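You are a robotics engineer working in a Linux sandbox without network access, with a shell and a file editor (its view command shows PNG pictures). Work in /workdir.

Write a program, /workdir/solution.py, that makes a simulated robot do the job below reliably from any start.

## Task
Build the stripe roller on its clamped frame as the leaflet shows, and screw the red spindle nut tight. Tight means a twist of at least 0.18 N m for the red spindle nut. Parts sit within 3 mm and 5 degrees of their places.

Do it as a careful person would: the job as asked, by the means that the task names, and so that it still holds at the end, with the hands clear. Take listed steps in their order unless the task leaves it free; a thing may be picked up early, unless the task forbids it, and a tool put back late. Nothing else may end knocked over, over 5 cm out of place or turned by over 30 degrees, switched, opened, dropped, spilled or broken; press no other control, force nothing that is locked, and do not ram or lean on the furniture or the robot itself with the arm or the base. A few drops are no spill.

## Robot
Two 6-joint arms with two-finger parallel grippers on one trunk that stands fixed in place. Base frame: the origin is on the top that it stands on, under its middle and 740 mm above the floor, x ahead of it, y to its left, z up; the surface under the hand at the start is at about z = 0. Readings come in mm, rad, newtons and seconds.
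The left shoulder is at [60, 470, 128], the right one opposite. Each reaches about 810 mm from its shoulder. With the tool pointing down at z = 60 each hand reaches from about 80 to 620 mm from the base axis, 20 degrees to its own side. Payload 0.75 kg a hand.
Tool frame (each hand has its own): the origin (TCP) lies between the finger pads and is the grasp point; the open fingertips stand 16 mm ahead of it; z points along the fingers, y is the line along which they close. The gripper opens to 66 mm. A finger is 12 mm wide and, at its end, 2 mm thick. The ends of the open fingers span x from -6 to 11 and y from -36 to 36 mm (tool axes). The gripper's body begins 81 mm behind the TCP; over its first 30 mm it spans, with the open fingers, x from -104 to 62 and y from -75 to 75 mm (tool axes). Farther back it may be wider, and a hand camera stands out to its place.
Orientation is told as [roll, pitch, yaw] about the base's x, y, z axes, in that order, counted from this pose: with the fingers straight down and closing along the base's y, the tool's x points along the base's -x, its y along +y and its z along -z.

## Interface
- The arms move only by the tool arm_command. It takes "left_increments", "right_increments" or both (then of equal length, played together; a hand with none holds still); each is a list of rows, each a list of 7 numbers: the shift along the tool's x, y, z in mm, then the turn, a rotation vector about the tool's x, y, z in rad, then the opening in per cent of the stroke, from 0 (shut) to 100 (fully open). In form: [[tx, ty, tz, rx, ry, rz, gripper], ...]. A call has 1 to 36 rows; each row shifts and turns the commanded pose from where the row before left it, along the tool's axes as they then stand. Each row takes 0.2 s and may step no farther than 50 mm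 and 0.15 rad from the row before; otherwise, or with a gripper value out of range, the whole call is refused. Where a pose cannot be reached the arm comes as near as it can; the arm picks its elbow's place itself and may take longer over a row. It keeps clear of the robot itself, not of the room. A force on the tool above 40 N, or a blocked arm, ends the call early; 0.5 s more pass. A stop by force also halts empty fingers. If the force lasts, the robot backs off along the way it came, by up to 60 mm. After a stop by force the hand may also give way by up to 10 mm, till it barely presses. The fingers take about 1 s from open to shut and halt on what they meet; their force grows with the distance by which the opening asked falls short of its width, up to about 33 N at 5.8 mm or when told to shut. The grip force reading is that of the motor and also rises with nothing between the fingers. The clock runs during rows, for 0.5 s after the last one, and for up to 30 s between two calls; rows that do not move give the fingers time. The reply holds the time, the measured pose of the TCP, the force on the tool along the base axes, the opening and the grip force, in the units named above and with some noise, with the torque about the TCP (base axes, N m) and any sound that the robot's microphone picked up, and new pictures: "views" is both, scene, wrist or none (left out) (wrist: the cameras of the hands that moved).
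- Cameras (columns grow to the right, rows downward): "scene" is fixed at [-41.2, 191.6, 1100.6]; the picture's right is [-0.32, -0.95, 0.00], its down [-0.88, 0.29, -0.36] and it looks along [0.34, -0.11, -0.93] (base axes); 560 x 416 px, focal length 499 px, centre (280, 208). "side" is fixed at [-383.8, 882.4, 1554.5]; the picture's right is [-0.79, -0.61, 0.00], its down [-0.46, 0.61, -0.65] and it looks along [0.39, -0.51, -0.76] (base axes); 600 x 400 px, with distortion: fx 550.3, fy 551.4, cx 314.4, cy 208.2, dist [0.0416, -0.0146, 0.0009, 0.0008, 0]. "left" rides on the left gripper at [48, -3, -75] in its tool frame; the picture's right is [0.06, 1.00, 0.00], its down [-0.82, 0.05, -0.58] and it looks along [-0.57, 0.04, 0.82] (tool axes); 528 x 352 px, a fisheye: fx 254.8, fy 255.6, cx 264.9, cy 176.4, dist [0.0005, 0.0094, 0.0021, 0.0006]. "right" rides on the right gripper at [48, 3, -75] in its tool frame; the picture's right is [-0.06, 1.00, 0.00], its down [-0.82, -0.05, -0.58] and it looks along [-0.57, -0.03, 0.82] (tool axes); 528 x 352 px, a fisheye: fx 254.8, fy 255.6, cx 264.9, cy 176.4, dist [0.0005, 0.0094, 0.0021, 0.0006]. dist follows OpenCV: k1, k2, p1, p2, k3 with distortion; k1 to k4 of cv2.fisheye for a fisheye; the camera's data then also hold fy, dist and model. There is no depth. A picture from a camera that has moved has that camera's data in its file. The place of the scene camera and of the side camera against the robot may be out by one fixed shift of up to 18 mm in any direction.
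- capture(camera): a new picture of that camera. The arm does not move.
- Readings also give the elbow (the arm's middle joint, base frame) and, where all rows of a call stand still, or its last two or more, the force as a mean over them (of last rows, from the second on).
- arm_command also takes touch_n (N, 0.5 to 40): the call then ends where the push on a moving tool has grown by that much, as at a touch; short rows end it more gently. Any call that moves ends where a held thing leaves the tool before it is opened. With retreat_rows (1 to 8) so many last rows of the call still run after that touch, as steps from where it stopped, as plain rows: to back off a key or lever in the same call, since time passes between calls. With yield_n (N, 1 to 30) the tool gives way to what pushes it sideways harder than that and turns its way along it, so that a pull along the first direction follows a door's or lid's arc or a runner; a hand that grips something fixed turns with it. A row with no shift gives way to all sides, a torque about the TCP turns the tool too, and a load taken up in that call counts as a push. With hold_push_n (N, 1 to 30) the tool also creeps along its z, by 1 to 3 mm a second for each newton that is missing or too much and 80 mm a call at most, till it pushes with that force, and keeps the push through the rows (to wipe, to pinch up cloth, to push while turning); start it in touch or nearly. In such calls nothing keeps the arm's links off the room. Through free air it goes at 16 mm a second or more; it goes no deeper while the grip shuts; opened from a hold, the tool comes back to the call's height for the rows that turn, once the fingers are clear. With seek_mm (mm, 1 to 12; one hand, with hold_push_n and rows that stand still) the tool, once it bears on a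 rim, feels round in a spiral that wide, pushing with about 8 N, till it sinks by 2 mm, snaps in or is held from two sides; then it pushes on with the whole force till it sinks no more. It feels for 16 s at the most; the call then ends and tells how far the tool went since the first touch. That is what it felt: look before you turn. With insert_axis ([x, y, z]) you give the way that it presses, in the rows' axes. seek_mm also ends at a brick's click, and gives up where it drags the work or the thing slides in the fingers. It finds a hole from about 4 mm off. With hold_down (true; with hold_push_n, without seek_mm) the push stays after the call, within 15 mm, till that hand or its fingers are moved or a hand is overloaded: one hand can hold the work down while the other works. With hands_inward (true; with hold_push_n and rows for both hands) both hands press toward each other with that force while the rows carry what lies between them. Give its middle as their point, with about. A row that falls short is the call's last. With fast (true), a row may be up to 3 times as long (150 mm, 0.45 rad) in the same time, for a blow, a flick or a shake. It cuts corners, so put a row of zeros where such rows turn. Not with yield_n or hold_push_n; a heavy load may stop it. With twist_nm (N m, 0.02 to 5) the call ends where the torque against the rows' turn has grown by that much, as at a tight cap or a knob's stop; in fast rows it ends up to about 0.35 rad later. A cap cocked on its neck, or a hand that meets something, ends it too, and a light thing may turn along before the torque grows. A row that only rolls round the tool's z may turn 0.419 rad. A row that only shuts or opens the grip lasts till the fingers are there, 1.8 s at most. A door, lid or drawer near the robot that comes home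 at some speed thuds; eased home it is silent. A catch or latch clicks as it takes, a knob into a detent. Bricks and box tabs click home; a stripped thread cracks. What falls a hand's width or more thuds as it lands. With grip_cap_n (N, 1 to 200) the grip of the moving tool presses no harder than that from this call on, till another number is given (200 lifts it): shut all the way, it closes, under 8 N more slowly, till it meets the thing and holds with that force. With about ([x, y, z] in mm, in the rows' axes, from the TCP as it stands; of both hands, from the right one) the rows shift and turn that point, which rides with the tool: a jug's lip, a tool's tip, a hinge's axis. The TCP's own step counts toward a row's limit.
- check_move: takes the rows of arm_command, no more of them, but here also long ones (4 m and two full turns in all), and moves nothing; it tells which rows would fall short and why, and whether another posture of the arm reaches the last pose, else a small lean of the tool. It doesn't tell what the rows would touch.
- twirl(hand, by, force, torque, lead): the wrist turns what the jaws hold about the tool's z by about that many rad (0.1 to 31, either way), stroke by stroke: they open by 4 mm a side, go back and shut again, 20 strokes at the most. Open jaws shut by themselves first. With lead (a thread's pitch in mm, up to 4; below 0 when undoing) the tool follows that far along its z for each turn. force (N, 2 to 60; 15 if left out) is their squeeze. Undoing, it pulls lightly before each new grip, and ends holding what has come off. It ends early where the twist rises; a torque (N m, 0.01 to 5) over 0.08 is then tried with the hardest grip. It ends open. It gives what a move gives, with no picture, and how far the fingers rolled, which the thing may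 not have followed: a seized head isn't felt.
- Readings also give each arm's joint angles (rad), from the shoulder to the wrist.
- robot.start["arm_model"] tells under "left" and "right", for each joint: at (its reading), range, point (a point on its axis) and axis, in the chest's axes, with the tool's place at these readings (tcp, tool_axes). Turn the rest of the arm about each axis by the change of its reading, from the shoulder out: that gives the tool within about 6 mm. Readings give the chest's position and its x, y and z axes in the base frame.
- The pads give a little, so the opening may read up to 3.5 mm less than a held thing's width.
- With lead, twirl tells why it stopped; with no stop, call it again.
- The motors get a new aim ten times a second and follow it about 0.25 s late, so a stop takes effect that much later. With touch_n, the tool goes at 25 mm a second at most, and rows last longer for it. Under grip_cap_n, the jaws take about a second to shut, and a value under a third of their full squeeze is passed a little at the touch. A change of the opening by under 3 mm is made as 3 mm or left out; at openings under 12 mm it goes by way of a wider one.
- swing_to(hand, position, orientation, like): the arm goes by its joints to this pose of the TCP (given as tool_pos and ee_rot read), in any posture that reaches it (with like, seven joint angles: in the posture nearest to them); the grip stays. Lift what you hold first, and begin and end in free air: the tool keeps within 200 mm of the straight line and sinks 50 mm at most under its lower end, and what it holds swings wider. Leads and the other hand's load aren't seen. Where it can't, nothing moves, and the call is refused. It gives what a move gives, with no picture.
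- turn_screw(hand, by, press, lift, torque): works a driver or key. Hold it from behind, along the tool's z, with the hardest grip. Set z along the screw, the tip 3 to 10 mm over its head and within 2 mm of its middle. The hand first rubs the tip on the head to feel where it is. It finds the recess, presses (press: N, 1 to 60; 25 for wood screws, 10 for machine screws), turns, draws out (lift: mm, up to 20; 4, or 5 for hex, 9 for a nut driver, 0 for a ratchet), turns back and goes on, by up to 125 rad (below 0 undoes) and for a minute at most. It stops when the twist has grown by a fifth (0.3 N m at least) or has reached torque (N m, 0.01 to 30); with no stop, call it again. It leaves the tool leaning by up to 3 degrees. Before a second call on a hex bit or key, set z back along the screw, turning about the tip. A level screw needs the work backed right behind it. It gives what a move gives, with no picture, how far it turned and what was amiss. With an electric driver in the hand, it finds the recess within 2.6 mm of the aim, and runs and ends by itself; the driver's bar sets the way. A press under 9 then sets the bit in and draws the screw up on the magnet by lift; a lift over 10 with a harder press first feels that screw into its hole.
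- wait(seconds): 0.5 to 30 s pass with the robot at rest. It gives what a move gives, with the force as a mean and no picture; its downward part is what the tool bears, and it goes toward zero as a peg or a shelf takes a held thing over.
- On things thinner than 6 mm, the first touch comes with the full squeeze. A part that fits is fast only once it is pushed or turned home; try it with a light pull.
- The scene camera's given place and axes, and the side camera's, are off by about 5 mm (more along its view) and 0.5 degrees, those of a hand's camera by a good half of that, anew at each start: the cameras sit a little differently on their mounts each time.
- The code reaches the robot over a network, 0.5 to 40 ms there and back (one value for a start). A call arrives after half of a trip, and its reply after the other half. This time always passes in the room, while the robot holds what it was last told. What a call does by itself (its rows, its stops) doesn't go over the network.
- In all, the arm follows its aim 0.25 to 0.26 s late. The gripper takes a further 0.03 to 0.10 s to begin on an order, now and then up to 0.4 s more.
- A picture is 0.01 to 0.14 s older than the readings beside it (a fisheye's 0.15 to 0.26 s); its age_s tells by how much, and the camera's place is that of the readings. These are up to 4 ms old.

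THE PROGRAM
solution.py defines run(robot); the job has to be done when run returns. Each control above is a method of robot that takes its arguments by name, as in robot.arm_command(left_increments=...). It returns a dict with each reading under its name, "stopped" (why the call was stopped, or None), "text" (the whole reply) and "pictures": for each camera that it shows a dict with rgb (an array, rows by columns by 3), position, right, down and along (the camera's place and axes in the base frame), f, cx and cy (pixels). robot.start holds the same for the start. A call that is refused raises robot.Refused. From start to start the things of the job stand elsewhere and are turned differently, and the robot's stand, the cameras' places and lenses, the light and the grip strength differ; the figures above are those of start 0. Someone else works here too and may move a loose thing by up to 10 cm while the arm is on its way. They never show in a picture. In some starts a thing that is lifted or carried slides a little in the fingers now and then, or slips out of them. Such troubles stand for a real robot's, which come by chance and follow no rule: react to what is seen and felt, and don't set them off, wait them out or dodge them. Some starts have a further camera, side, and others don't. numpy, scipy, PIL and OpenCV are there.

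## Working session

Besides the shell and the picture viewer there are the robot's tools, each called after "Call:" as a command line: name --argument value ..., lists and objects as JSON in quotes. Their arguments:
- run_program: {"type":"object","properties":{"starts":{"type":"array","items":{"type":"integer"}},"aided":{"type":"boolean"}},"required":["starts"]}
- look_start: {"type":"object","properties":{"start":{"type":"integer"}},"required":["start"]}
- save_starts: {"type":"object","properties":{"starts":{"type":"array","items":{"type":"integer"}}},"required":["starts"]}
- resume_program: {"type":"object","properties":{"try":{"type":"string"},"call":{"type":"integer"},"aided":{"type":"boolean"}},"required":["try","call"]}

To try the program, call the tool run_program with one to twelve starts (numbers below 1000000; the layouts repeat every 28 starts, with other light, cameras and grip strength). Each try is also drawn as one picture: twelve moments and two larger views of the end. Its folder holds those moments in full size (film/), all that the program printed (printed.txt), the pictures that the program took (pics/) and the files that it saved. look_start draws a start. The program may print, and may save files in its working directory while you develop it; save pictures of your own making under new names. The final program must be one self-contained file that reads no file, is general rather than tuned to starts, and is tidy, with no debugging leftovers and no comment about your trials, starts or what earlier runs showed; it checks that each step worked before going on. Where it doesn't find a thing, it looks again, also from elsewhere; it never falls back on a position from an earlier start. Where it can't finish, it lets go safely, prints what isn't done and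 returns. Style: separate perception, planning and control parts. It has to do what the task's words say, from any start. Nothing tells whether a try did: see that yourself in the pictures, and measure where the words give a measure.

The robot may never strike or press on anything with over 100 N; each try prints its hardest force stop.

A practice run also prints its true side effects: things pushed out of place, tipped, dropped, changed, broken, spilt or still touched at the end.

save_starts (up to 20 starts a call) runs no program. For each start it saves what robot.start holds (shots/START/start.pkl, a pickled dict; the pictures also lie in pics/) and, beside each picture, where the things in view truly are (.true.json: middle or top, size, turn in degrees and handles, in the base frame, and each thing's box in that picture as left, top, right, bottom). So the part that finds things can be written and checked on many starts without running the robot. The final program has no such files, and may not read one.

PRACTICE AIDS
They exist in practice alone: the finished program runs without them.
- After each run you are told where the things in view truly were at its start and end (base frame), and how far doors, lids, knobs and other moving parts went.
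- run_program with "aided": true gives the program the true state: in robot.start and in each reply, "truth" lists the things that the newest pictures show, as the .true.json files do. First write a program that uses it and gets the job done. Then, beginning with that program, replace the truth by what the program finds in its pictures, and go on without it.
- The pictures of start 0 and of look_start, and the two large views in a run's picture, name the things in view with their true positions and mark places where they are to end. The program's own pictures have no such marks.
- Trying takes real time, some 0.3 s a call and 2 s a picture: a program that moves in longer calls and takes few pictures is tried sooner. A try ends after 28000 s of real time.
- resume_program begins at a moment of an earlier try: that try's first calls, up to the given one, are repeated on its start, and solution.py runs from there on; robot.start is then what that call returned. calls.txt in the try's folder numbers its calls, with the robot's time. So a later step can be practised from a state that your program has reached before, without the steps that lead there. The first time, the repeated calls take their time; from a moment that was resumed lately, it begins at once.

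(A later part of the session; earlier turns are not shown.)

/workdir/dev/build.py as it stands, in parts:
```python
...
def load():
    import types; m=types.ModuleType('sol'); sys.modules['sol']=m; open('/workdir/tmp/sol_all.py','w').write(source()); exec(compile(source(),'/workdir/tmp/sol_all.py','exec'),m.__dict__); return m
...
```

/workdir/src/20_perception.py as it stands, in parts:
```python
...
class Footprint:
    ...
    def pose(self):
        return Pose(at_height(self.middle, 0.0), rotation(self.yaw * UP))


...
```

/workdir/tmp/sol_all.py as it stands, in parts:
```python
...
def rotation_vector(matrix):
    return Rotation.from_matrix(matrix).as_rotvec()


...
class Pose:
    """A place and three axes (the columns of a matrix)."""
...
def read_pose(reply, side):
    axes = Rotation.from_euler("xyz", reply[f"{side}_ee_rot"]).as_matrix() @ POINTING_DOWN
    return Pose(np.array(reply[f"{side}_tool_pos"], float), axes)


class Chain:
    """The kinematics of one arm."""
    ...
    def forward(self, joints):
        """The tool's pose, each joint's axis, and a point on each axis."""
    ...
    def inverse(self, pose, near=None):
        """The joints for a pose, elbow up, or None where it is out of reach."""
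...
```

```bash
cd /workdir; cat src/20_perception.py
```

```text
# --------------------------------------------------------------------------------------
# Perception
# --------------------------------------------------------------------------------------

GRID = 2.0
WOOD_HUE = -46.0


def told_place(picture):
    axes = np.column_stack([picture["right"], picture["down"], picture["along"]])
    return Pose(np.array(picture["position"], float), orthonormal(axes))


def table_grid(area, step):
    x0, x1, y0, y1 = area
    return np.stack(np.meshgrid(np.arange(x0, x1, step), np.arange(y0, y1, step),
                                indexing="ij"), -1)


def sample(image, pixels):
    """An image's values at these pixels, of any shape."""
    shape = pixels.shape[:-1]
    table = pixels.reshape(shape[0], -1, 2).astype(np.float32)
    values = cv2.remap(image, table, None, cv2.INTER_LINEAR, borderMode=cv2.BORDER_REPLICATE)
    return values.reshape(shape + image.shape[2:])


class View:
    """A picture with its camera's place. Colours are told against the table's own."""

    def __init__(self, picture, place):
        self.lens = Lens(picture)
        self.place = place
        self.rgb = cv2.GaussianBlur(np.asarray(picture["rgb"], np.float32), (0, 0), 0.7)
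        logs = np.log(self.rgb + 12.0)
        self.light = logs.mean(-1)
        tint = logs[..., [0, 2]] - logs[..., [1]]
        table_tint, self.table_light = self._table_tone(tint)
        self.tint = tint - table_tint
        self.saturation = np.linalg.norm(self.tint, axis=-1)
        self.hue = np.degrees(np.arctan2(self.tint[..., 1], self.tint[..., 0]))

    def _table_tone(self, tint):
        usual = np.array([0.0, -0.11], np.float32)
        points = at_height(table_grid((60, 480, -560, 250), 8.0), 0.0).reshape(-1, 3)
        pixels = self.pixels(points[self.shows(points)])
        if len(pixels) < 50:
            return usual, np.median(self.light)
        tints, light = sample(tint, pixels), sample(self.light, pixels)
        plain = np.linalg.norm(tints - usual, axis=-1) < 0.2
        plain &= light > np.percentile(light, 70) - 0.4
        if plain.sum() < 20:
            return usual, np.median(light)
        return np.median(tints[plain], 0), np.median(light[plain])

    def pixels(self, points):
        return self.lens.pixels(self.place.to_local(points))

    def inside(self, pixels, margin=1.0):
        rows, columns = self.light.shape
        within = np.all((pixels > margin) & (pixels < [columns - 1 - margin, rows - 1 - margin]), -1)
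        if self.lens.fisheye:
            within &= np.linalg.norm(pixels - self.lens.centre, axis=-1) < 0.5 * columns - margin
        return within

    def shows(self, points):
        return self.inside(self.pixels(points))

    def scale(self, point):
        """Pixels per mm at a point."""
        return self.lens.focal[0] / np.linalg.norm(point - self.place.position)

    def tinted(self, hue, spread=16.0):
        off = (self.hue - hue + 180.0) % 360.0 - 180.0
        return np.minimum(self.saturation, 0.6) * np.exp(-0.5 * (off / spread) ** 2)

    def looks_like_table(self):
        return (self.saturation < 0.1) & (np.abs(self.light - self.table_light + 0.15) < 0.45)


# ---- Fitting outlines to edges

FAINT_EDGE = 4.0


@dataclass
class Fit:
    """The fitted numbers and, for each point of the outline, how well an edge runs along it."""
    values: np.ndarray
    support: np.ndarray


def nearest_edges(image, pixels, normals, reach):
    """How far along each normal the strongest near edge lies, and how strong it is."""
    steps = np.arange(-reach - 1.0, reach + 1.01, 0.5)
    profiles = sample(image, pixels[:, None] + normals[:, None] * steps[None, :, None])
    slopes = np.linalg.norm(profiles[:, 2:] - profiles[:, :-2], axis=-1)
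    steps = steps[1:-1]
    best = np.argmax(slopes * np.exp(-0.5 * (steps / reach) ** 2), 1).clip(1, len(steps) - 2)
    before, peak, after = (slopes[np.arange(len(pixels)), best + i] for i in (-1, 0, 1))
    between = 0.5 * (before - after) / np.minimum(before - 2 * peak + after, -1e-6)
    return steps[best] + 0.5 * between.clip(-1, 1), peak


def edge_agreement(image, pixels, normals):
    """1 where a clear edge runs square to the normal, -1 where it runs along it, 0 for none."""
    across, along = (((sample(image, pixels + 0.5 * way) - sample(image, pixels - 0.5 * way)) ** 2).sum(-1)
                     for way in (normals, normals[:, ::-1] * [-1, 1]))
    return (across - along) / (across + along + FAINT_EDGE ** 2)


def fit_outline(view, outline, guess, spread, reach):
    """Fit outline(values), pairs of pixels close together along it, to the picture's edges.

    spread tells how far each value may be from its guess; reach is the first search in pixels.
    """
    guess, spread = np.asarray(guess, float), np.asarray(spread, float)
    values = guess.copy()
    for width in (reach, max(0.6 * reach, 1.5), max(0.3 * reach, 1.5), 1.5):
        pixels, onward = outline(values)
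        normals = unit(onward - pixels)[:, ::-1] * [-1, 1]
        offsets, strength = nearest_edges(view.rgb, pixels, normals, width)
        agreement = edge_agreement(view.rgb, pixels + normals * offsets[:, None], normals)
        agreement = agreement * view.inside(pixels)
        trust = np.maximum(agreement, 0.0) ** 2 * np.minimum(strength / (4 * FAINT_EDGE), 1.0)
        slopes = np.stack([((outline(values + 0.01 * step)[0] - pixels) * normals).sum(1) / 0.01
                           for step in np.diag(spread)], 1)
        change = np.zeros(len(values))
        for _ in range(4):
            weights = 3.0 * trust / (1 + ((offsets - slopes @ change) / (0.3 * width)) ** 2)
            change = np.linalg.solve(slopes.T @ (slopes * weights[:, None]) + np.eye(len(values)),
                                     slopes.T @ (weights * offsets) - (values - guess) / spread)
        values += change * spread
    return Fit(values, agreement * (np.abs(offsets - slopes @ change) < 1.0))


RIM_POINTS = 40


def part_edges(kind, top, eye):
    """Pairs of points, in the part's own axes, on the circles that show as edges from eye."""
    spokes = around(RIM_POINTS)
    facing = spokes @ unit(top.to_local(eye) * [1, 1, 0])
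    near_side = spokes[facing * distance_xy(top.to_local(eye), (0, 0)) > 1.3 * kind.radius]
    circles = [spokes * radius for radius in (kind.radius, kind.bore, kind.hub) if radius]
    points = np.vstack(circles + [near_side * kind.radius - kind.height * UP])
    return np.stack([points, points @ rotation(0.01 * UP).T])


def fit_part(view, kind, top_of, guess, spread, reach):
    """Fit a part whose top face has the pose top_of(values); gives that pose and a quality."""
    edges = part_edges(kind, top_of(np.asarray(guess, float)), view.place.position)
    fit = fit_outline(view, lambda values: view.pixels(top_of(values).to_world(edges)),
                      guess, spread, reach)
    rim, bore = fit.support[:2 * RIM_POINTS].reshape(2, -1).mean(1).clip(0, 1)
    return top_of(fit.values), math.sqrt(rim * min(rim, bore + 0.15))


# ---- The frame and the leaflets


@dataclass
class Footprint:
    """A place on the table with a heading."""
    middle: np.ndarray
    yaw: float

    def pose(self):
        return Pose(at_height(self.middle, 0.0), rotation(self.yaw * UP))


def evidence_map(views, evidence, grid, height):
    """The mean of what the views say, from -1 to 1, about each place of a level plane."""
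    total, count = 0.0, 1e-3
    for view in views:
        pixels = view.pixels(at_height(grid, height))
        said = sample(evidence(view).astype(np.float32), pixels) * view.inside(pixels)
        total, count = total + said, count + np.abs(said)
    return (total / np.maximum(count, 1.0)).astype(np.float32)


def best_placing(plane, grid, yaws, pattern):
    """The score and the footprint at which a pattern, drawn at the heading 0, best fits a map."""
    cells = at_height(table_grid((-240, 241, -240, 241), grid[1, 0, 0] - grid[0, 0, 0]), 0.0)
    best = (-np.inf, None)
    for yaw in yaws:
        along, across, _ = np.moveaxis(cells @ rotation(yaw * UP), -1, 0)
        kernel = pattern(along, across).astype(np.float32)
        scores = cv2.filter2D(plane, -1, kernel / np.abs(kernel).sum(), borderType=cv2.BORDER_CONSTANT)
        cell = np.unravel_index(scores.argmax(), scores.shape)
        if scores[cell] > best[0]:
            best = (float(scores[cell]), Footprint(grid[cell], yaw))
    return best


def wood_or_table(view):
    return np.clip(view.tinted(WOOD_HUE, 11.0) / 0.2, 0, 1) - view.looks_like_table()


def board_pattern(along, across):
    beyond = np.maximum(np.abs(along) - BOARD_HALF[0], np.abs(across) - BOARD_HALF[1])
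    return np.clip(-beyond / 2.0, -1, 1) * (beyond < 20)


def board_edges(board, eye):
    """Pairs of points on the board's silhouette, in its own axes."""
    eye = board.pose().to_local(eye)
    edges = []
    for axis, count in ((0, 16), (1, 40)):
        for side in (-1, 1):
            points = np.zeros((2, count, 3))
            points[..., axis] = side * BOARD_HALF[axis]
            points[..., 1 - axis] = np.linspace(-0.95, 0.95, count) * BOARD_HALF[1 - axis] + [[0], [1]]
            points[..., 2] = 0.0 if side * eye[axis] > BOARD_HALF[axis] else BOARD_TOP
            edges.append(points)
    return np.concatenate(edges, 1)


def fit_board(view, board):
    edges = board_edges(board, view.place.position)
    return fit_outline(view, lambda v: view.pixels(Footprint(v[:2], v[2]).pose().to_world(edges)),
                       [*board.middle, board.yaw], (4.0, 4.0, 0.03),
                       max(2.0, 4.0 * view.scale(at_height(board.middle, 0.0))))


def find_frame(views):
    """The board's footprint, headed from the handle toward the spindle; None if not seen."""
    grid = table_grid(WORK_AREA, 4.0)
    score, board = best_placing(evidence_map(views, wood_or_table, grid, BOARD_TOP), grid,
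                                np.radians(np.arange(0, 180, 3)), board_pattern)
    if score < 0.45:
        return None
    fits = sorted((fit_board(view, board) for view in views), key=lambda fit: -fit.support.mean())
    x, y, yaw = np.median([fit.values for fit in fits[:3]], 0)
    handle = np.linspace([HANDLE_ALONG[0], 0, HANDLE_HEIGHT], [HANDLE_ALONG[1], 0, HANDLE_HEIGHT], 20)
    handle = handle[:, None] + np.outer(np.arange(-24, 25, 8), [0, 1, 0])

    def redness(board):
        line = board.pose().to_world(handle)
        return sum(sample(view.tinted(NUT.hue), view.pixels(line)).mean() for view in views)

    return max((Footprint(np.array([x, y]), yaw + turn) for turn in (0.0, np.pi)), key=redness)


def paper_or_table(view):
    brighter = np.clip((view.light - view.table_light - 0.2) / 0.1, -1, 1)
    return brighter * (view.saturation < 0.16) * (view.light > view.table_light - 0.6)


def leaflet_pattern(along, across):
    beyond = np.maximum(-along, np.abs(across) - LEAFLET_HALF_WIDTH)
    return np.clip(-beyond / 2.0, -1, 1) * (beyond < 28) * (along < 28)


def find_leaflets(views):
    """The middles of the leaflets' front edges, headed away from the robot."""
    grid = table_grid((380, 620, -700, 800), 4.0)
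    plane = evidence_map(views, paper_or_table, grid, 0.0)
    found = []
    for _ in range(2):
        score, leaflet = best_placing(plane, grid, np.radians(np.arange(-24, 25, 1.5)), leaflet_pattern)
        if score < 0.15:
            break
        found.append(leaflet)
        plane[np.abs(grid[..., 1] - leaflet.middle[1]) < LEAFLET_HALF_WIDTH + 40] = 0.0
    return found


@dataclass
class Layout:
    """Where the fixed things stand."""
    frame: Footprint = None
    leaflets: list = field(default_factory=list)

    def is_open_table(self, xy):
        points = at_height(xy, 0.0)
        free = np.linalg.norm(points, axis=-1) > POST_FOOT
        for base in ARM_BASES.values():
            free &= np.linalg.norm(points[..., :2] - base, axis=-1) > ARM_FOOT
        if self.frame:
            free &= np.any(np.abs(self.frame.pose().to_local(points)[..., :2]) > BOARD_HALF, -1)
        for leaflet in self.leaflets:
            along, across, _ = np.moveaxis(leaflet.pose().to_local(points), -1, 0)
            free &= (along < 0) | (np.abs(across) > LEAFLET_HALF_WIDTH + 0.6 * along)
        return free


# ---- Parts on the table


@dataclass
class Sighting:
    """A part seen upright; top is the middle of its top face."""
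    kind: Kind
    top: np.ndarray
    contrast: float
    quality: float


def roundness(view, kind, grid):
    """How well the edges round each place of the grid run along this kind's circles."""
    plane = sample(view.rgb, view.pixels(at_height(grid, kind.height)))
    dx, dy = (cv2.Sobel(plane, -1, order, 1 - order, scale=0.125) for order in (0, 1))
    energy = (dx * dx + dy * dy).sum(-1) + FAINT_EDGE ** 2
    doubled = ((dx * dx - dy * dy).sum(-1) / energy, (2 * dx * dy).sum(-1) / energy)
    x, y = np.moveaxis(table_grid((-30, 31, -30, 31), GRID), -1, 0)
    rings = [np.exp(-0.5 * ((np.hypot(x, y) - radius) / 1.2) ** 2)
             for radius in (kind.radius, kind.hub or kind.bore)]
    circles = sum(0.5 * ring / ring.sum() for ring in rings)
    return sum(cv2.filter2D(edges, -1, circles * wave(2 * np.arctan2(y, x)))
               for edges, wave in zip(doubled, (np.cos, np.sin)))


def has_tone(view, kind, top):
    """Whether a top face here has this kind's colour."""
    face = view.pixels(top + around(24) * 0.5 * (kind.radius + max(kind.hub, kind.bore)))
    if kind.hue is not None:
        return np.percentile(sample(view.tinted(kind.hue), face), 35) > 0.13
    beside = view.pixels(top + around(24) * (kind.radius + 5.0))
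    brighter = np.median(sample(view.light, face)) - np.median(sample(view.light, beside))
    grey = all(np.median(sample(view.saturation, ring)) < 0.18 for ring in (face, beside))
    return grey and (brighter > 0.22) == (kind is WHITE)


def looks_bare(view, kind, top):
    """Whether the bare table shows where a part's top face would be."""
    face = top + around(24) * 0.7 * kind.radius
    table = sample(view.looks_like_table().astype(np.float32), view.pixels(face))
    return view.shows(face).all() and table.mean() > 0.85


def fit_standing(view, kind, guess, reach=3.0):
    """The middle of an upright part's top face, at the height of the guess, and the quality."""
    eye = view.place.position
    top, quality = fit_part(
        view, kind, lambda v: Pose(eye + (at_height(v, guess[2]) - eye) * (1 + v[2]), np.eye(3)),
        (guess[0], guess[1], 0.0), (4.0, 4.0, 0.02), max(2.0, reach * view.scale(guess)))
    ray = top.position - eye
    return eye + ray * (guess[2] - eye[2]) / ray[2], quality


def find_parts(view, layout):
    """The parts that stand upright on the open table."""
    eye = view.place.position
    sight = 1.4 * eye[2]
    area = (max(WORK_AREA[0], eye[0] - sight), min(WORK_AREA[1], eye[0] + sight),
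            max(WORK_AREA[2], eye[1] - sight), min(WORK_AREA[3], eye[1] + sight))
    if area[1] - area[0] < 20 or area[3] - area[2] < 20:
        return []
    grid = table_grid(area, GRID)
    shown = view.shows(at_height(grid, 10.0)) & layout.is_open_table(grid)
    shown &= np.linalg.norm(grid - eye[:2], axis=-1) < sight
    found = []
    for kind in KINDS:
        score = roundness(view, kind, grid) * shown
        for cell in np.argwhere((score == ndimage.maximum_filter(score, 9)) & (score > 0.38)):
            guess = at_height(grid[tuple(cell)], kind.height)
            if has_tone(view, kind, guess):
                top, quality = fit_standing(view, kind, guess)
                if quality > 0.5 and has_tone(view, kind, top):
                    found.append(Sighting(kind, top, float(score[tuple(cell)]), quality))
    found.sort(key=lambda seen: -seen.quality * seen.kind.radius ** 0.3)
    return [seen for rank, seen in enumerate(found)
            if all(distance_xy(seen.top, other.top) > other.kind.radius for other in found[:rank])]


# ---- The hand's own fingertips

# The open finger's silhouette in the tool's axes: near flank, two corners, far flank.
FINGER_OUTLINE = np.array([[12.9, 40.0, -3.0], [8.8, 33.0, 16.0], [-1.7, 33.0, 16.0], [-4.9, 33.0, -3.0]])


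def find_fingertips(view):
    """For a view placed in the tool's axes: each fingertip's place and the ray it is seen on."""
    seen = []
    for side in (-1, 1):
        corners = FINGER_OUTLINE * [1, side, 1]
        share = np.linspace(0.15, 0.85, 12)[:, None] + np.array([0.0, 0.01])[:, None, None]
        edges = view.pixels(np.concatenate([a + share * (b - a) for a, b in zip(corners, corners[1:])], 1))
        outward = unit(edges[1] - edges[0])[:, ::-1] * [-side, side]
        shifts = table_grid((-26, 27, -26, 27), 1.0).reshape(-1, 1, 2)
        step = (sample(view.light, edges[0] + shifts + 2 * outward)
                - sample(view.light, edges[0] + shifts - 2 * outward))
        guess = shifts[step.clip(-0.3, 0.3).mean(1).argmax(), 0]
        fit = fit_outline(view, lambda shift: edges + shift, guess, (2.0, 2.0), 2.0)
        if fit.support.reshape(3, -1).mean(1).min() > 0.6:
            tip = corners[1:3].mean(0)
            seen.append((tip, view.lens.fisheye_rays(view.pixels(tip) + fit.values)))
    return seen


# ---- The spindle


def spindle_profile(view, xy, offsets):
    """The way square to the line of sight, and how clearly the shaft shows at offsets along it."""
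    sideways = np.cross(UP, unit((at_height(xy, 0.0) - view.place.position) * [1, 1, 0]))
    shaft = at_height(np.tile(xy, (48, 1)), np.linspace(SPINDLE_SHOULDER - 75, SPINDLE_SHOULDER - 4, 48))

    def edge(at):
        sides = [sample(view.rgb, view.pixels(shaft + (at + step)[:, None, None] * sideways))
                 for step in (-0.3, 0.3)]
        stretches = (sides[1] - sides[0]).reshape(len(at), 6, -1, 3).mean(2)
        return np.sqrt(np.linalg.norm(stretches, axis=-1)).mean(1)

    return sideways[:2], np.sqrt(edge(offsets - SPINDLE_RADIUS) * edge(offsets + SPINDLE_RADIUS))


def find_spindle(views, guess):
    """Where the spindle stands, from its outline in views from several sides; None if unclear."""
    offsets = np.arange(-10.0, 10.01, 0.1)
    shifts = table_grid((-7, 7, -7, 7), 0.1).reshape(-1, 2)
    scores = []
    for view in views:
        sideways, profile = spindle_profile(view, guess, offsets)
        scores.append(np.interp(shifts @ sideways, offsets, profile / np.median(profile)))
    best = np.mean(scores, 0).argmax()
    return guess + shifts[best] if np.median(scores, 0)[best] > 1.3 else None
```

```bash
cd /workdir; cat src/30_model.py
```

```text
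# --------------------------------------------------------------------------------------
# The arms: kinematics, and calibration from the pictures
# --------------------------------------------------------------------------------------

MOVING_JOINTS = [0, 1, 3, 4, 5, 6]
CHEST = np.array([0.0, 0.0, 128.0])


def read_pose(reply, side):
    axes = Rotation.from_euler("xyz", reply[f"{side}_ee_rot"]).as_matrix() @ POINTING_DOWN
    return Pose(np.array(reply[f"{side}_tool_pos"], float), axes)


class Chain:
    """The kinematics of one arm."""

    def __init__(self, model):
        self.zero = np.array(model["at"])[MOVING_JOINTS]
        self.points = np.array(model["point"])[MOVING_JOINTS] + CHEST
        self.axes = unit(np.array(model["axis"], float)[MOVING_JOINTS])
        self.low, self.high = np.array(model["range"])[MOVING_JOINTS].T
        self.tool = Pose(np.array(model["tcp"]) + CHEST, orthonormal(np.array(model["tool_axes"]).T))

    def forward(self, joints):
        """The tool's pose, each joint's axis, and a point on each axis."""
        turn, shift = np.eye(3), np.zeros(3)
        axes, points = np.empty((6, 3)), np.empty((6, 3))
        for i in range(6):
            axes[i], points[i] = turn @ self.axes[i], turn @ self.points[i] + shift
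            turn = turn @ rotation(self.axes[i] * (joints[i] - self.zero[i]))
            shift = points[i] - turn @ self.points[i]
        return Pose(shift, turn).carrying(self.tool), axes, points

    def pose(self, joints):
        return self.forward(joints)[0]

    def inverse(self, pose, near=None):
        """The joints for a pose, elbow up, or None where it is out of reach."""
        if near is None:
            outward = pose.position - self.points[0]
            waist = math.atan2(outward[1], outward[0])
            yaw = math.atan2(-pose.axes[0, 1], pose.axes[1, 1])
            near = [waist, 0.1, 1.6, 0.0, 1.4, (waist - yaw + np.pi) % (2 * np.pi) - np.pi]
        joints = np.array(near, float)
        for _ in range(30):
            tool, axes, points = self.forward(joints)
            error = np.r_[pose.position - tool.position, 200 * rotation_vector(pose.axes @ tool.axes.T)]
            if np.abs(error).max() < 0.01:
                return joints
            slopes = np.vstack([np.cross(axes, tool.position - points).T, 200 * axes.T])
            joints += np.linalg.solve(slopes.T @ slopes + 4 * np.eye(6), slopes.T @ error).clip(-0.4, 0.4)
        return None

    def allows(self, joints, margin=0.12):
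        return (joints is not None and joints[2] > 0.55 and joints[4] > 0.2
                and np.all(joints > self.low + margin) and np.all(joints < self.high - margin))

    def weight_levers(self, joints):
        """The lever (m) of the hand's weight about each joint."""
        tool, axes, points = self.forward(joints)
        return (axes * np.cross(tool.to_world([0, 0, -120.0]) - points, -UP)).sum(1) / 1000.0


class MountedCamera:
    """A camera whose place on its carrier is a little off: by a shift, then a turn."""

    def __init__(self, mount, shift_spread, turn_spread):
        self.mount = mount
        self.spread = np.repeat([shift_spread, turn_spread], 3)
        self.errors = np.zeros(6)

    def carrier(self, _joints):
        """The carrier's pose, and the twists (turn, speed at the origin) of its own errors."""
        return Pose(np.zeros(3), np.eye(3)), np.zeros((0, 3)), np.zeros((0, 3))

    def on_carrier(self):
        return Pose(self.mount.position + self.errors[:3], rotation(self.errors[3:6]) @ self.mount.axes)

    def place(self, joints=None):
        return self.carrier(joints)[0].carrying(self.on_carrier())

    def place_and_twists(self, joints):
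        carrier, turns, speeds = self.carrier(joints)
        place, ways = carrier.carrying(self.on_carrier()), carrier.axes.T
        return (place, np.vstack([np.zeros((3, 3)), ways, turns]),
                np.vstack([ways, np.cross(place.position, ways), speeds]))


class ArmModel(MountedCamera):
    """An arm with its camera. Its joints are off their readings by an offset and by a sag."""

    def __init__(self, start, side):
        super().__init__(read_pose(start, side).seeing(told_place(start["pictures"][side])), 2.5, 0.006)
        self.side = side
        self.chain = Chain(start["arm_model"][side])
        self.spread = np.r_[self.spread, 0.02, 0.03, 0.03, 0.05, 0.05, 0.07, 1e-6, 0.05, 0.05, 0.1, 0.1, 1e-6]
        self.errors = np.zeros(18)

    def joint_errors(self, joints):
        return self.errors[6:12] + self.errors[12:] * self.chain.weight_levers(joints)

    def true_joints(self, read_joints):
        return read_joints + self.joint_errors(read_joints)

    def read_joints(self, true_joints):
        return true_joints - self.joint_errors(true_joints - self.joint_errors(true_joints))

    def carrier(self, joints):
        if joints is None:
            return Pose(np.zeros(3), np.eye(3)), np.zeros((12, 3)), np.zeros((12, 3))
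        tool, axes, points = self.chain.forward(self.true_joints(joints))
        turns = np.vstack([axes, axes * self.chain.weight_levers(joints)[:, None]])
        return tool, turns, np.cross(np.vstack([points, points]), turns)


@dataclass(eq=False)
class Part:
    """A part on the table: the middle of its top face, and when and how well it was last seen."""
    kind: Kind
    top: np.ndarray
    seen: float = 0.0
    quality: float = 0.0


@dataclass
class Shot:
    """Rays, in a camera's axes, to parts or to fixed points; joints None means the tool's axes."""
    camera: MountedCamera
    joints: np.ndarray
    targets: list
    rays: np.ndarray
    spread: float


def adjust(cameras, shots, rounds=4):
    """Bundle adjustment: the cameras' errors and the parts' places that best explain the shots."""
    parts = list({target: None for shot in shots for target in shot.targets if isinstance(target, Part)})
    spread = np.concatenate([camera.spread for camera in cameras] + [np.full(2 * len(parts), 50.0)])
    first = dict(zip(cameras + parts, np.cumsum([0] + [len(c.spread) for c in cameras] + [2] * len(parts))))
    for remaining in range(rounds - 1, -1, -1):
        prior = np.concatenate([camera.errors for camera in cameras] + [np.zeros(2 * len(parts))])
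        normal, pull = np.eye(len(spread)), -prior / spread
        for shot in shots:
            place, turns, speeds = shot.camera.place_and_twists(shot.joints)
            for target, ray in zip(shot.targets, shot.rays @ place.axes.T):
                point = target.top if isinstance(target, Part) else target
                square = (np.eye(3) - np.outer(ray, ray)) / np.linalg.norm(point - place.position) / shot.spread
                miss, slopes = square @ (point - place.position), np.zeros((3, len(spread)))
                slopes[:, first[shot.camera]:][:, :len(turns)] = -square @ (speeds + np.cross(turns, point)).T
                if isinstance(target, Part):
                    slopes[:, first[target]:][:, :2] = square[:, :2]
                slopes *= spread
                weight = 1.0 / (1.0 + miss @ miss / (2.5 * 2.0 ** max(remaining - 1, 0)) ** 2)
                normal += weight * slopes.T @ slopes
                pull -= weight * slopes.T @ miss
        step = np.linalg.solve(normal, pull) * spread
        for camera in cameras:
            camera.errors += step[first[camera]:][:len(camera.errors)]
        for part in parts:
            part.top[:2] += step[first[part]:][:2]


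def match_roughly(sightings, parts):
    """Pair sightings from an uncalibrated camera with parts, by the shift that most pairs share."""
    pairs = [(seen, part) for seen in sightings for part in parts
             if seen.kind is part.kind and distance_xy(seen.top, part.top) < 90]
    best, best_score = [], 0.0
    for pivot, anchor in pairs:
        agreeing = []
        for seen, part in pairs:
            miss = distance_xy(seen.top - pivot.top, part.top - anchor.top)
            if miss < 5 + 0.15 * distance_xy(seen.top, pivot.top):
                agreeing.append((seen, part))
        score = len(agreeing) - distance_xy(pivot.top, anchor.top) / 100
        if score > best_score:
            best, best_score = agreeing, score
    return best if len(best) > 1 else []


class World:
    """What is known: the calibration of the cameras and arms, the fixed things, the loose parts."""

    def __init__(self, start):
        self.arms = {side: ArmModel(start, side) for side in ("left", "right")}
        self.scene = MountedCamera(told_place(start["pictures"]["scene"]), 12.0, 0.01)
        self.layout = Layout()
        self.spindle = None
        self.stack = []
        self.parts = []
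        self.shots = []
        self.looks = 0

    def stack_top(self):
        return COLLAR_TOP + sum(kind.height for kind in self.stack)

    def view(self, camera, joints, picture):
        return View(picture, camera.place(joints))

    def calibrate(self, rounds=4):
        adjust([*self.arms.values(), self.scene], self.shots, rounds)

    def _record(self, camera, joints, view, pairs):
        pairs = [(seen, part) for seen, part in pairs if seen.quality > 0.6]
        if pairs:
            rays = unit(view.place.to_local([seen.top for seen, _ in pairs]))
            spread = 0.35 / view.lens.focal[0]
            self.shots.append(Shot(camera, joints, [part for _, part in pairs], rays, spread))

    def note_fingertips(self, arm, picture):
        seen = find_fingertips(View(picture, arm.mount))
        if seen:
            self.shots.append(Shot(arm, None, [tip for tip, _ in seen], np.array([ray for _, ray in seen]), 0.005))

    def note_roughly(self, camera, joints, picture):
        """Learn a camera's errors from the parts already known, without changing the list of them."""
        view = self.view(camera, joints, picture)
        pairs = match_roughly(find_parts(view, Layout()), self.parts)
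        self._record(camera, joints, view, pairs)
        self.calibrate(7)
        return len(pairs)

    def note(self, camera, joints, picture):
        """Bring the list of parts up to date; gives the (sighting, part) pairs of this picture."""
        view = self.view(camera, joints, picture)
        self.looks += 1
        pairs = []
        for seen in find_parts(view, self.layout):
            same = [part for part in self.parts if part.kind is seen.kind and distance_xy(part.top, seen.top) < 6]
            if not same:
                same = [Part(seen.kind, seen.top.copy())]
                self.parts = [part for part in self.parts
                              if distance_xy(part.top, seen.top) > 0.7 * (part.kind.radius + seen.kind.radius)]
                self.parts += same
            same[0].seen, same[0].quality = self.looks, max(same[0].quality, seen.quality)
            pairs.append((seen, same[0]))
        self._record(camera, joints, view, pairs)
        for part in [part for part in self.parts if part.seen < self.looks]:
            if self._too_many(part.kind) and looks_bare(view, part.kind, part.top):
                self.parts.remove(part)
        return pairs

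    def _too_many(self, kind):
        return sum(part.kind is kind for part in self.parts) > STEPS.count(kind) - self.stack.count(kind)

    def forget(self, part):
        self.parts = [other for other in self.parts if other is not part]
```

```bash
cd /workdir; cat dev/explib.py dev/e4.py dev/mont.py dev/plot.py; sed -n 1,40p dev/an.py; ls runs; python3 -c "
import json;d=json.load(open('shots/0/pics/000_scene.true.json'));print(json.dumps(d)[:2500])"
```

```text
import numpy as np, pickle, time, os, sys
from scipy.spatial.transform import Rotation as Rot
R0=np.diag([-1.,1.,-1.])
LOG=[]
def rot_of(rpy): return Rot.from_euler('xyz',rpy).as_matrix()@R0
def rpy_of(R): return Rot.from_matrix(R@R0).as_euler('xyz')
def tool_R(yaw,tilt=0.,roll=0.):
    return Rot.from_euler('z',yaw).as_matrix()@Rot.from_euler('y',-tilt).as_matrix()@R0@Rot.from_euler('z',roll).as_matrix()
class X:
    def __init__(s,robot):
        s.r=robot; s.last=robot.start; s.grip={'left':100,'right':100}
        s.cmd={h:s.pose(h) for h in('left','right')}
        LOG.append(('start',{},robot.start))
    def pose(s,h): return np.array(s.last[h+'_tool_pos'],float),rot_of(s.last[h+'_ee_rot'])
    def call(s,name,tag='',**kw):
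        t=time.time()
        r=getattr(s.r,name)(**kw)
        if 'right_tool_pos' in r: s.last=r
        LOG.append((name,dict(kw,tag=tag,cmd={h:(p.copy(),R.copy()) for h,(p,R) in s.cmd.items()}),r))
        return r
    def rows(s,h,p,R,step=30,astep=0.12,grip=None,frm=None):
        p0,Ra=frm or s.cmd[h]
        p=np.array(p,float)
        rv=Rot.from_matrix(Ra.T@R).as_rotvec()
        n=int(max(1,np.ceil(np.linalg.norm(p-p0)/step),np.ceil(np.linalg.norm(rv)/astep)))
        if grip is not None: s.grip[h]=grip
        rows=[];Rc=Ra
        for i in range(n):
            rows.append(list(map(float,Rc.T@(p-p0)/n))+list(map(float,rv/n))+[float(s.grip[h])])
            Rc=Rc@Rot.from_rotvec(rv/n).as_matrix()
        s.cmd[h]=(p,R)
        return rows
    def go(s,h,p,R,step=30,grip=None,still=0,tag='',**kw):
        rows=s.rows(h,p,R,step,grip=grip)
        rows+=[[0.]*6+[float(s.grip[h])]]*still
        while len(rows)>36:
            s.call('arm_command',**{h+'_increments':rows[:36]}); rows=rows[36:]
        r=s.call('arm_command',tag=tag,**{h+'_increments':rows},**kw)
        s.show(h,tag); return r
    def show(s,h,tag=''):
        p,R=s.pose(h); pc,Rc=s.cmd[h]
        print(f"{len(LOG)-1:3d} t={s.last['t']:.1f} {h} {tag} pos",p.round(1),'err',(p-pc).round(1),'rerr',np.degrees(Rot.from_matrix(R@Rc.T).as_rotvec()).round(2),'F',s.last[h+'_ft_force'],'T',s.last[h+'_wrist_torque'],'op',s.last[h+'_opening'],s.last[h+'_finger_force'],s.last['stopped'])
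def save():
    pickle.dump(LOG,open('log.pkl','wb'))
def run(robot):
    import signal
    try: signal.alarm(1200)
    except Exception as e: print('no alarm',e)
    x=X(robot); h='right'
    rng=np.random.default_rng(2)
    try:
        c=np.array([220,-110,235.]); R=tool_R(1.15)
        x.go(h,c+[0,0,40],R,tag='go')
        x.go(h,c,R,step=10,still=2,tag='A')
        for i in range(8): x.call('wait',seconds=3); x.show(h,'wait')
        for i in range(8): x.go(h,c,R,still=3,tag='zero')
        for i in range(12): x.go(h,c+rng.normal(0,0.01,3),R,still=3,tag='tiny')
        for i in range(8): x.go(h,c+[0.5*i,0,0],R,still=3,tag='xstep')
        for i in range(8): x.go(h,c+[3.5-0.5*i,0,0],R,still=3,tag='xback')
        for k in range(4):
            x.go(h,c+[20,-10,30],R,tag='away')
            x.go(h,c+[0,0,20],R,tag='over')
            x.go(h,c,R,step=2,still=3,tag='down')
            for i in range(4):
                e=c-x.pose(h)[0]; e[2]=0
                x.go(h,x.cmd[h][0]+e,R,still=3,tag='fix'); print('    left',(c-x.pose(h)[0]).round(1))
            for i in range(5):
                x.go(h,x.cmd[h][0]+[0,0,-5],R,step=1.5,tag='sink'); print('    left',(c-x.pose(h)[0]).round(1))
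    finally:
        save()
import sys
from PIL import Image, ImageDraw
def mont(files,out,cols=3,scale=1.0,crop=None):
    ims=[Image.open(f).convert('RGB') if isinstance(f,str) else Image.fromarray(f) for f in files]
    if crop: ims=[i.crop(crop) for i in ims]
    ims=[i.resize((int(i.width*scale),int(i.height*scale)),Image.LANCZOS) for i in ims]
    w=max(i.width for i in ims);h=max(i.height for i in ims)
    rows=(len(ims)+cols-1)//cols
    W=Image.new('RGB',(w*cols,h*rows))
    for k,i in enumerate(ims):
        if isinstance(files[k],str): ImageDraw.Draw(i).text((3,3),files[k].split('/')[-1],fill=(255,0,255))
        W.paste(i,((k%cols)*w,(k//cols)*h))
    W.save(out)
if __name__=='__main__':
    mont(sys.argv[4:],sys.argv[1],int(sys.argv[2]),float(sys.argv[3]))
import numpy as np, cv2
def scatter(pts,title='',w=420,h=300):
    """pts: list of (x,y,colour)"""
    im=np.full((h,w,3),255,np.uint8)
    if not pts: return im
    P=np.array([p[:2] for p in pts],float); lo=P.min(0); hi=P.max(0); sp=np.maximum(hi-lo,1e-6); lo=lo-.05*sp; hi=hi+.05*sp
    f=lambda x,y:(int(35+(x-lo[0])/(hi[0]-lo[0])*(w-40)),int(h-18-(y-lo[1])/(hi[1]-lo[1])*(h-22)))
    for a in (0,1):
        st=10**np.floor(np.log10(sp[a]/4)); st*=[k for k in (1,2,5,10) if sp[a]/(st*k)<9][0]
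        for v in np.arange(np.ceil(lo[a]/st)*st,hi[a],st):
            p,q=(f(v,lo[1]),f(v,hi[1])) if a==0 else (f(lo[0],v),f(hi[0],v))
            cv2.line(im,p,q,(220,220,220),1); cv2.putText(im,'%g'%round(v,6),(p[0]-8,h-4) if a==0 else (0,p[1]+4),0,.35,(0,0,0),1)
    for x,y,c in pts: cv2.circle(im,f(x,y),2,c,-1)
    cv2.putText(im,title,(45,14),0,.5,(0,0,0),1)
    return im
import numpy as np, cv2, pickle, json
from scipy.spatial.transform import Rotation as Rot
from scipy.optimize import least_squares
from scipy import ndimage as ndi
R0=np.diag([-1.,1.,-1.])
def rot_of(rpy): return Rot.from_euler('xyz',rpy).as_matrix()@R0
class Cam:
    def __init__(s,pic,pos=None,R=None):
        s.pic=pic; s.rgb=pic['rgb']
        s.pos=np.array(pic['position'],float) if pos is None else pos
        if R is None:
            R=np.column_stack([pic['right'],pic['down'],pic['along']]); u,_,v=np.linalg.svd(R); R=u@v
        s.R=R; s.f=np.array([pic['f'],pic.get('fy',pic['f'])]); s.c=np.array([pic['cx'],pic['cy']])-0.5
        s.model=pic.get('model'); s.k=np.array(pic.get('dist',[0]*5),float)
    def moved(s,pos,R): return Cam(s.pic,pos,R)
    def project(s,P):
        q=(np.asarray(P,float)-s.pos)@s.R; k=s.k
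        if s.model=='fisheye':
            r=np.hypot(q[...,0],q[...,1])+1e-9; th=np.arctan2(r,q[...,2]); t2=th*th
            d=th*(1+t2*(k[0]+t2*(k[1]+t2*(k[2]+t2*k[3]))))
            xy=q[...,:2]*(d/r)[...,None]
        else:
            xy=q[...,:2]/q[...,2:]; x,y=xy[...,0],xy[...,1]; r2=x*x+y*y
            g=1+r2*(k[0]+r2*(k[1]+r2*k[4]))
            xy=np.stack([x*g+2*k[2]*x*y+k[3]*(r2+2*x*x),y*g+k[2]*(r2+2*y*y)+2*k[3]*x*y],-1)
        return xy*s.f+s.c
    def rays(s,px):
        xy=(np.asarray(px,float)-s.c)/s.f; k=s.k
        if s.model=='fisheye':
            d=np.hypot(xy[...,0],xy[...,1])+1e-9; th=d.copy()
            for _ in range(8):
                t2=th*th; th=d/(1+t2*(k[0]+t2*(k[1]+t2*(k[2]+t2*k[3]))))
            q=np.concatenate([xy*(np.sin(th)/d)[...,None],np.cos(th)[...,None]],-1)
        else:
            u=cv2.undistortPoints(xy.reshape(-1,1,2),np.eye(3),k).reshape(xy.shape)
            q=np.concatenate([u,np.ones(u.shape[:-1]+(1,))],-1); q/=np.linalg.norm(q,axis=-1,keepdims=True)
        return q@s.R.T
    def hit(s,px,z):
        r=s.rays(px); return s.pos+r*((z-s.pos[2])/r[...,2])[...,None]
    def rect(s,cx,cy,z,half,res):
003_start25
004_start0
005_start0
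005_start12
005_start25
009_start28
009_start56
010_start0
{"time_s": 0.0, "things": [{"name": "orange end disc", "centre": [384.0, 147.0, 5.0], "size": [40.0, 40.0, 10.0], "yaw": 12.0, "tilt": 0, "foot_top_z": [0.0, 10.0], "box": [231, 198, 248, 216]}, {"name": "wide yellow ring", "centre": [428.0, -276.0, 13.0], "size": [53.0, 53.0, 26.0], "yaw": -86.0, "tilt": 0, "foot_top_z": [0.0, 26.0], "box": [388, 128, 412, 151]}, {"name": "short black spacer", "centre": [202.0, -114.0, 5.0], "size": [26.0, 26.0, 10.0], "yaw": -140.0, "tilt": 0, "foot_top_z": [0.0, 10.0], "box": [366, 238, 378, 250]}, {"name": "narrow blue ring", "centre": [428.0, -29.0, 7.0], "size": [53.0, 53.0, 13.0], "yaw": -15.0, "tilt": 0, "foot_top_z": [0.0, 13.0], "box": [293, 158, 315, 180]}, {"name": "long white spacer", "centre": [212.0, -18.0, 10.0], "size": [26.0, 26.0, 20.0], "yaw": 162.0, "tilt": 0, "foot_top_z": [0.0, 20.0], "box": [325, 246, 338, 259]}, {"name": "narrow blue ring", "centre": [434.0, -179.0, 7.0], "size": [53.0, 53.0, 13.0], "yaw": -40.0, "tilt": 0, "foot_top_z": [0.0, 13.0], "box": [350, 139, 372, 160]}, {"name": "short black spacer", "centre": [293.0, -45.0, 5.0], "size": [26.0, 26.0, 10.0], "yaw": 87.0, "tilt": 0, "foot_top_z": [0.0, 10.0], "box": [324, 212, 336, 223]}, {"name": "wide yellow ring", "centre": [264.0, 147.0, 13.0], "size": [53.0, 53.0, 26.0], "yaw": 6.0, "tilt": 0, "foot_top_z": [0.0, 26.0], "box": [243, 240, 267, 266]}, {"name": "orange end disc", "centre": [192.0, -232.0, 5.0], "size": [40.0, 40.0, 10.0], "yaw": -55.0, "tilt": 0, "foot_top_z": [0.0, 10.0], "box": [413, 224, 431, 242]}, {"name": "red spindle nut", "centre": [94.0, -46.0, 8.0], "size": [32.0, 32.0, 16.0], "yaw": -84.0, "tilt": 0, "foot_top_z": [0.0, 16.0], "box": [355, 291, 370, 306]}, {"name": "stencil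 frame", "centre": [313.0, 510.0, 22.0], "size": [412.0, 92.0, 43.0], "yaw": -90.0, "tilt": 0, "foot_top_z": [0.0, 43.0], "box": [30, 237, 186, 322]}, {"name": "blue clamp bar", "centre": [227.0, 510.0, 6.0], "size": [404.0, 15.0, 12.0], "yaw": -90.0, "tilt": 0, "foot_top_z": [0.0, 12.0], "box": [1, 288, 191, 355]}, {"name": "blank stencil", "centre": [432.0, 510.0, 8.0], "size": [36.0, 76.0, 16.0], "yaw": -89.0, "tilt": 0, "foot_top_z": [0.0, 16.0], "box": [74, 218, 93, 253]}, {"name": "letter stencil", "centre": [435.0, 441.0, 8.0], "size": [36.0, 76.0, 16.0], "yaw": -88.0, "tilt": 0, "foot_top_z": [0.0, 16.0], "box": [100, 208, 123, 243]}, {"name": "letter stencil", "centre": [432.0, 372.0, 8.0], "size": [36.0, 76.0, 16.0], "yaw": -92.0, 
```

View /workdir/start0/pics/000_scene.png

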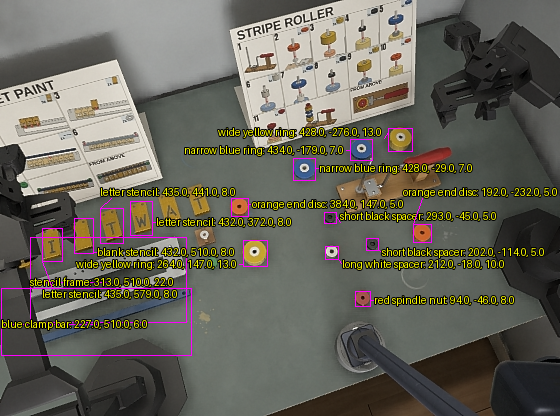

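```bash
cd /workdir; cat > tmp/c1.py <<'E'
import sys,pickle,numpy as np; sys.path.insert(0,'dev'); import build; S=build.load()
np.set_printoptions(precision=2,suppress=True,linewidth=160)
L=pickle.load(open('runs/009_start28/log.pkl','rb')); st=L[0][2]
print([k for k in st])
for side in('right','left'):
    ch=S.Chain(st['arm_model'][side]); E=[]
    for n,kw,r in L:
        if side+'_tool_pos' in r:
            q=np.array(r[side+'_joint angles'])[S.MOVING_JOINTS]; p=ch.pose(q); t=S.read_pose(r,side)
            E.append(np.r_[t.position-p.position,np.degrees(S.rotation_vector(t.axes@p.axes.T))])
    E=np.array(E); print(side,len(E),E.mean(0),E.std(0),np.abs(E).max(0))
ch=S.Chain(st['arm_model']['right'])
print(ch.forward(ch.zero)[2])
for r in (360,400,440,480):
    for z in (220,240,260,280,300):
        q=ch.inverse(S.Pose(np.array([60+r,-470,z]),S.POINTING_DOWN)); print(r,z,q[4].round(2) if q is not None else None,end=' | ')
    print()
E
python3 tmp/c1.py; cat runs/010_start0/calls.txt | head -5; python3 - <<'E'
import json
d=json.load(open('/workdir/shots/0/pics/000_scene.true.json'))
for t in d['things'][15:]: print(t)
print([k for k in d])
E
```

```text
['stopped', 'text', 't', 'left_tool_pos', 'left_ee_rot', 'left_ft_force', 'left_wrist_torque', 'left_opening', 'left_finger_force', 'left_joint angles', 'left_elbow', 'right_tool_pos', 'right_ee_rot', 'right_ft_force', 'right_wrist_torque', 'right_opening', 'right_finger_force', 'right_joint angles', 'right_elbow', 'chest position', 'chest axes', 'pictures', 'arm_model']
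right 93 [ 0.07 -0.03 -0.08 -0.01  0.    0.01] [0.26 0.22 0.29 0.05 0.05 0.05] [0.68 0.6  0.74 0.13 0.16 0.11]
left 93 [-0.02 -0.03  0.01  0.   -0.03 -0.06] [0.16 0.11 0.18 0.04 0.03 0.05] [0.58 0.55 0.77 0.12 0.15 0.12]
[[  60.  -470.    80. ]
 [  60.  -470.   128. ]
 [  88.1 -437.6  430.9]
 [ 215.2 -291.   479.7]
 [ 278.7 -217.8  504.1]
 [ 277.7 -219.   399.4]]
360 220 1.54 | 360 240 1.61 | 360 260 1.68 | 360 280 1.75 | 360 300 1.82 | 
400 220 1.58 | 400 240 1.65 | 400 260 1.72 | 400 280 1.79 | 400 300 1.87 | 
440 220 1.64 | 440 240 1.71 | 440 260 1.78 | 440 280 1.86 | 440 300 1.95 | 
480 220 1.73 | 480 240 1.81 | 480 260 1.9 | 480 280 2.01 | 480 300 None | 
1 2.6 s arm_command
2 4.3 s arm_command
3 7.8 s wait
4 11.3 s wait
5 14.9 s wait
{'name': 'letter stencil', 'centre': [435.0, 579.0, 8.0], 'size': [36.0, 76.0, 16.0], 'yaw': -92.0, 'tilt': 0, 'foot_top_z': [0.0, 16.0], 'box': [42, 228, 62, 261]}
['time_s', 'things']
```

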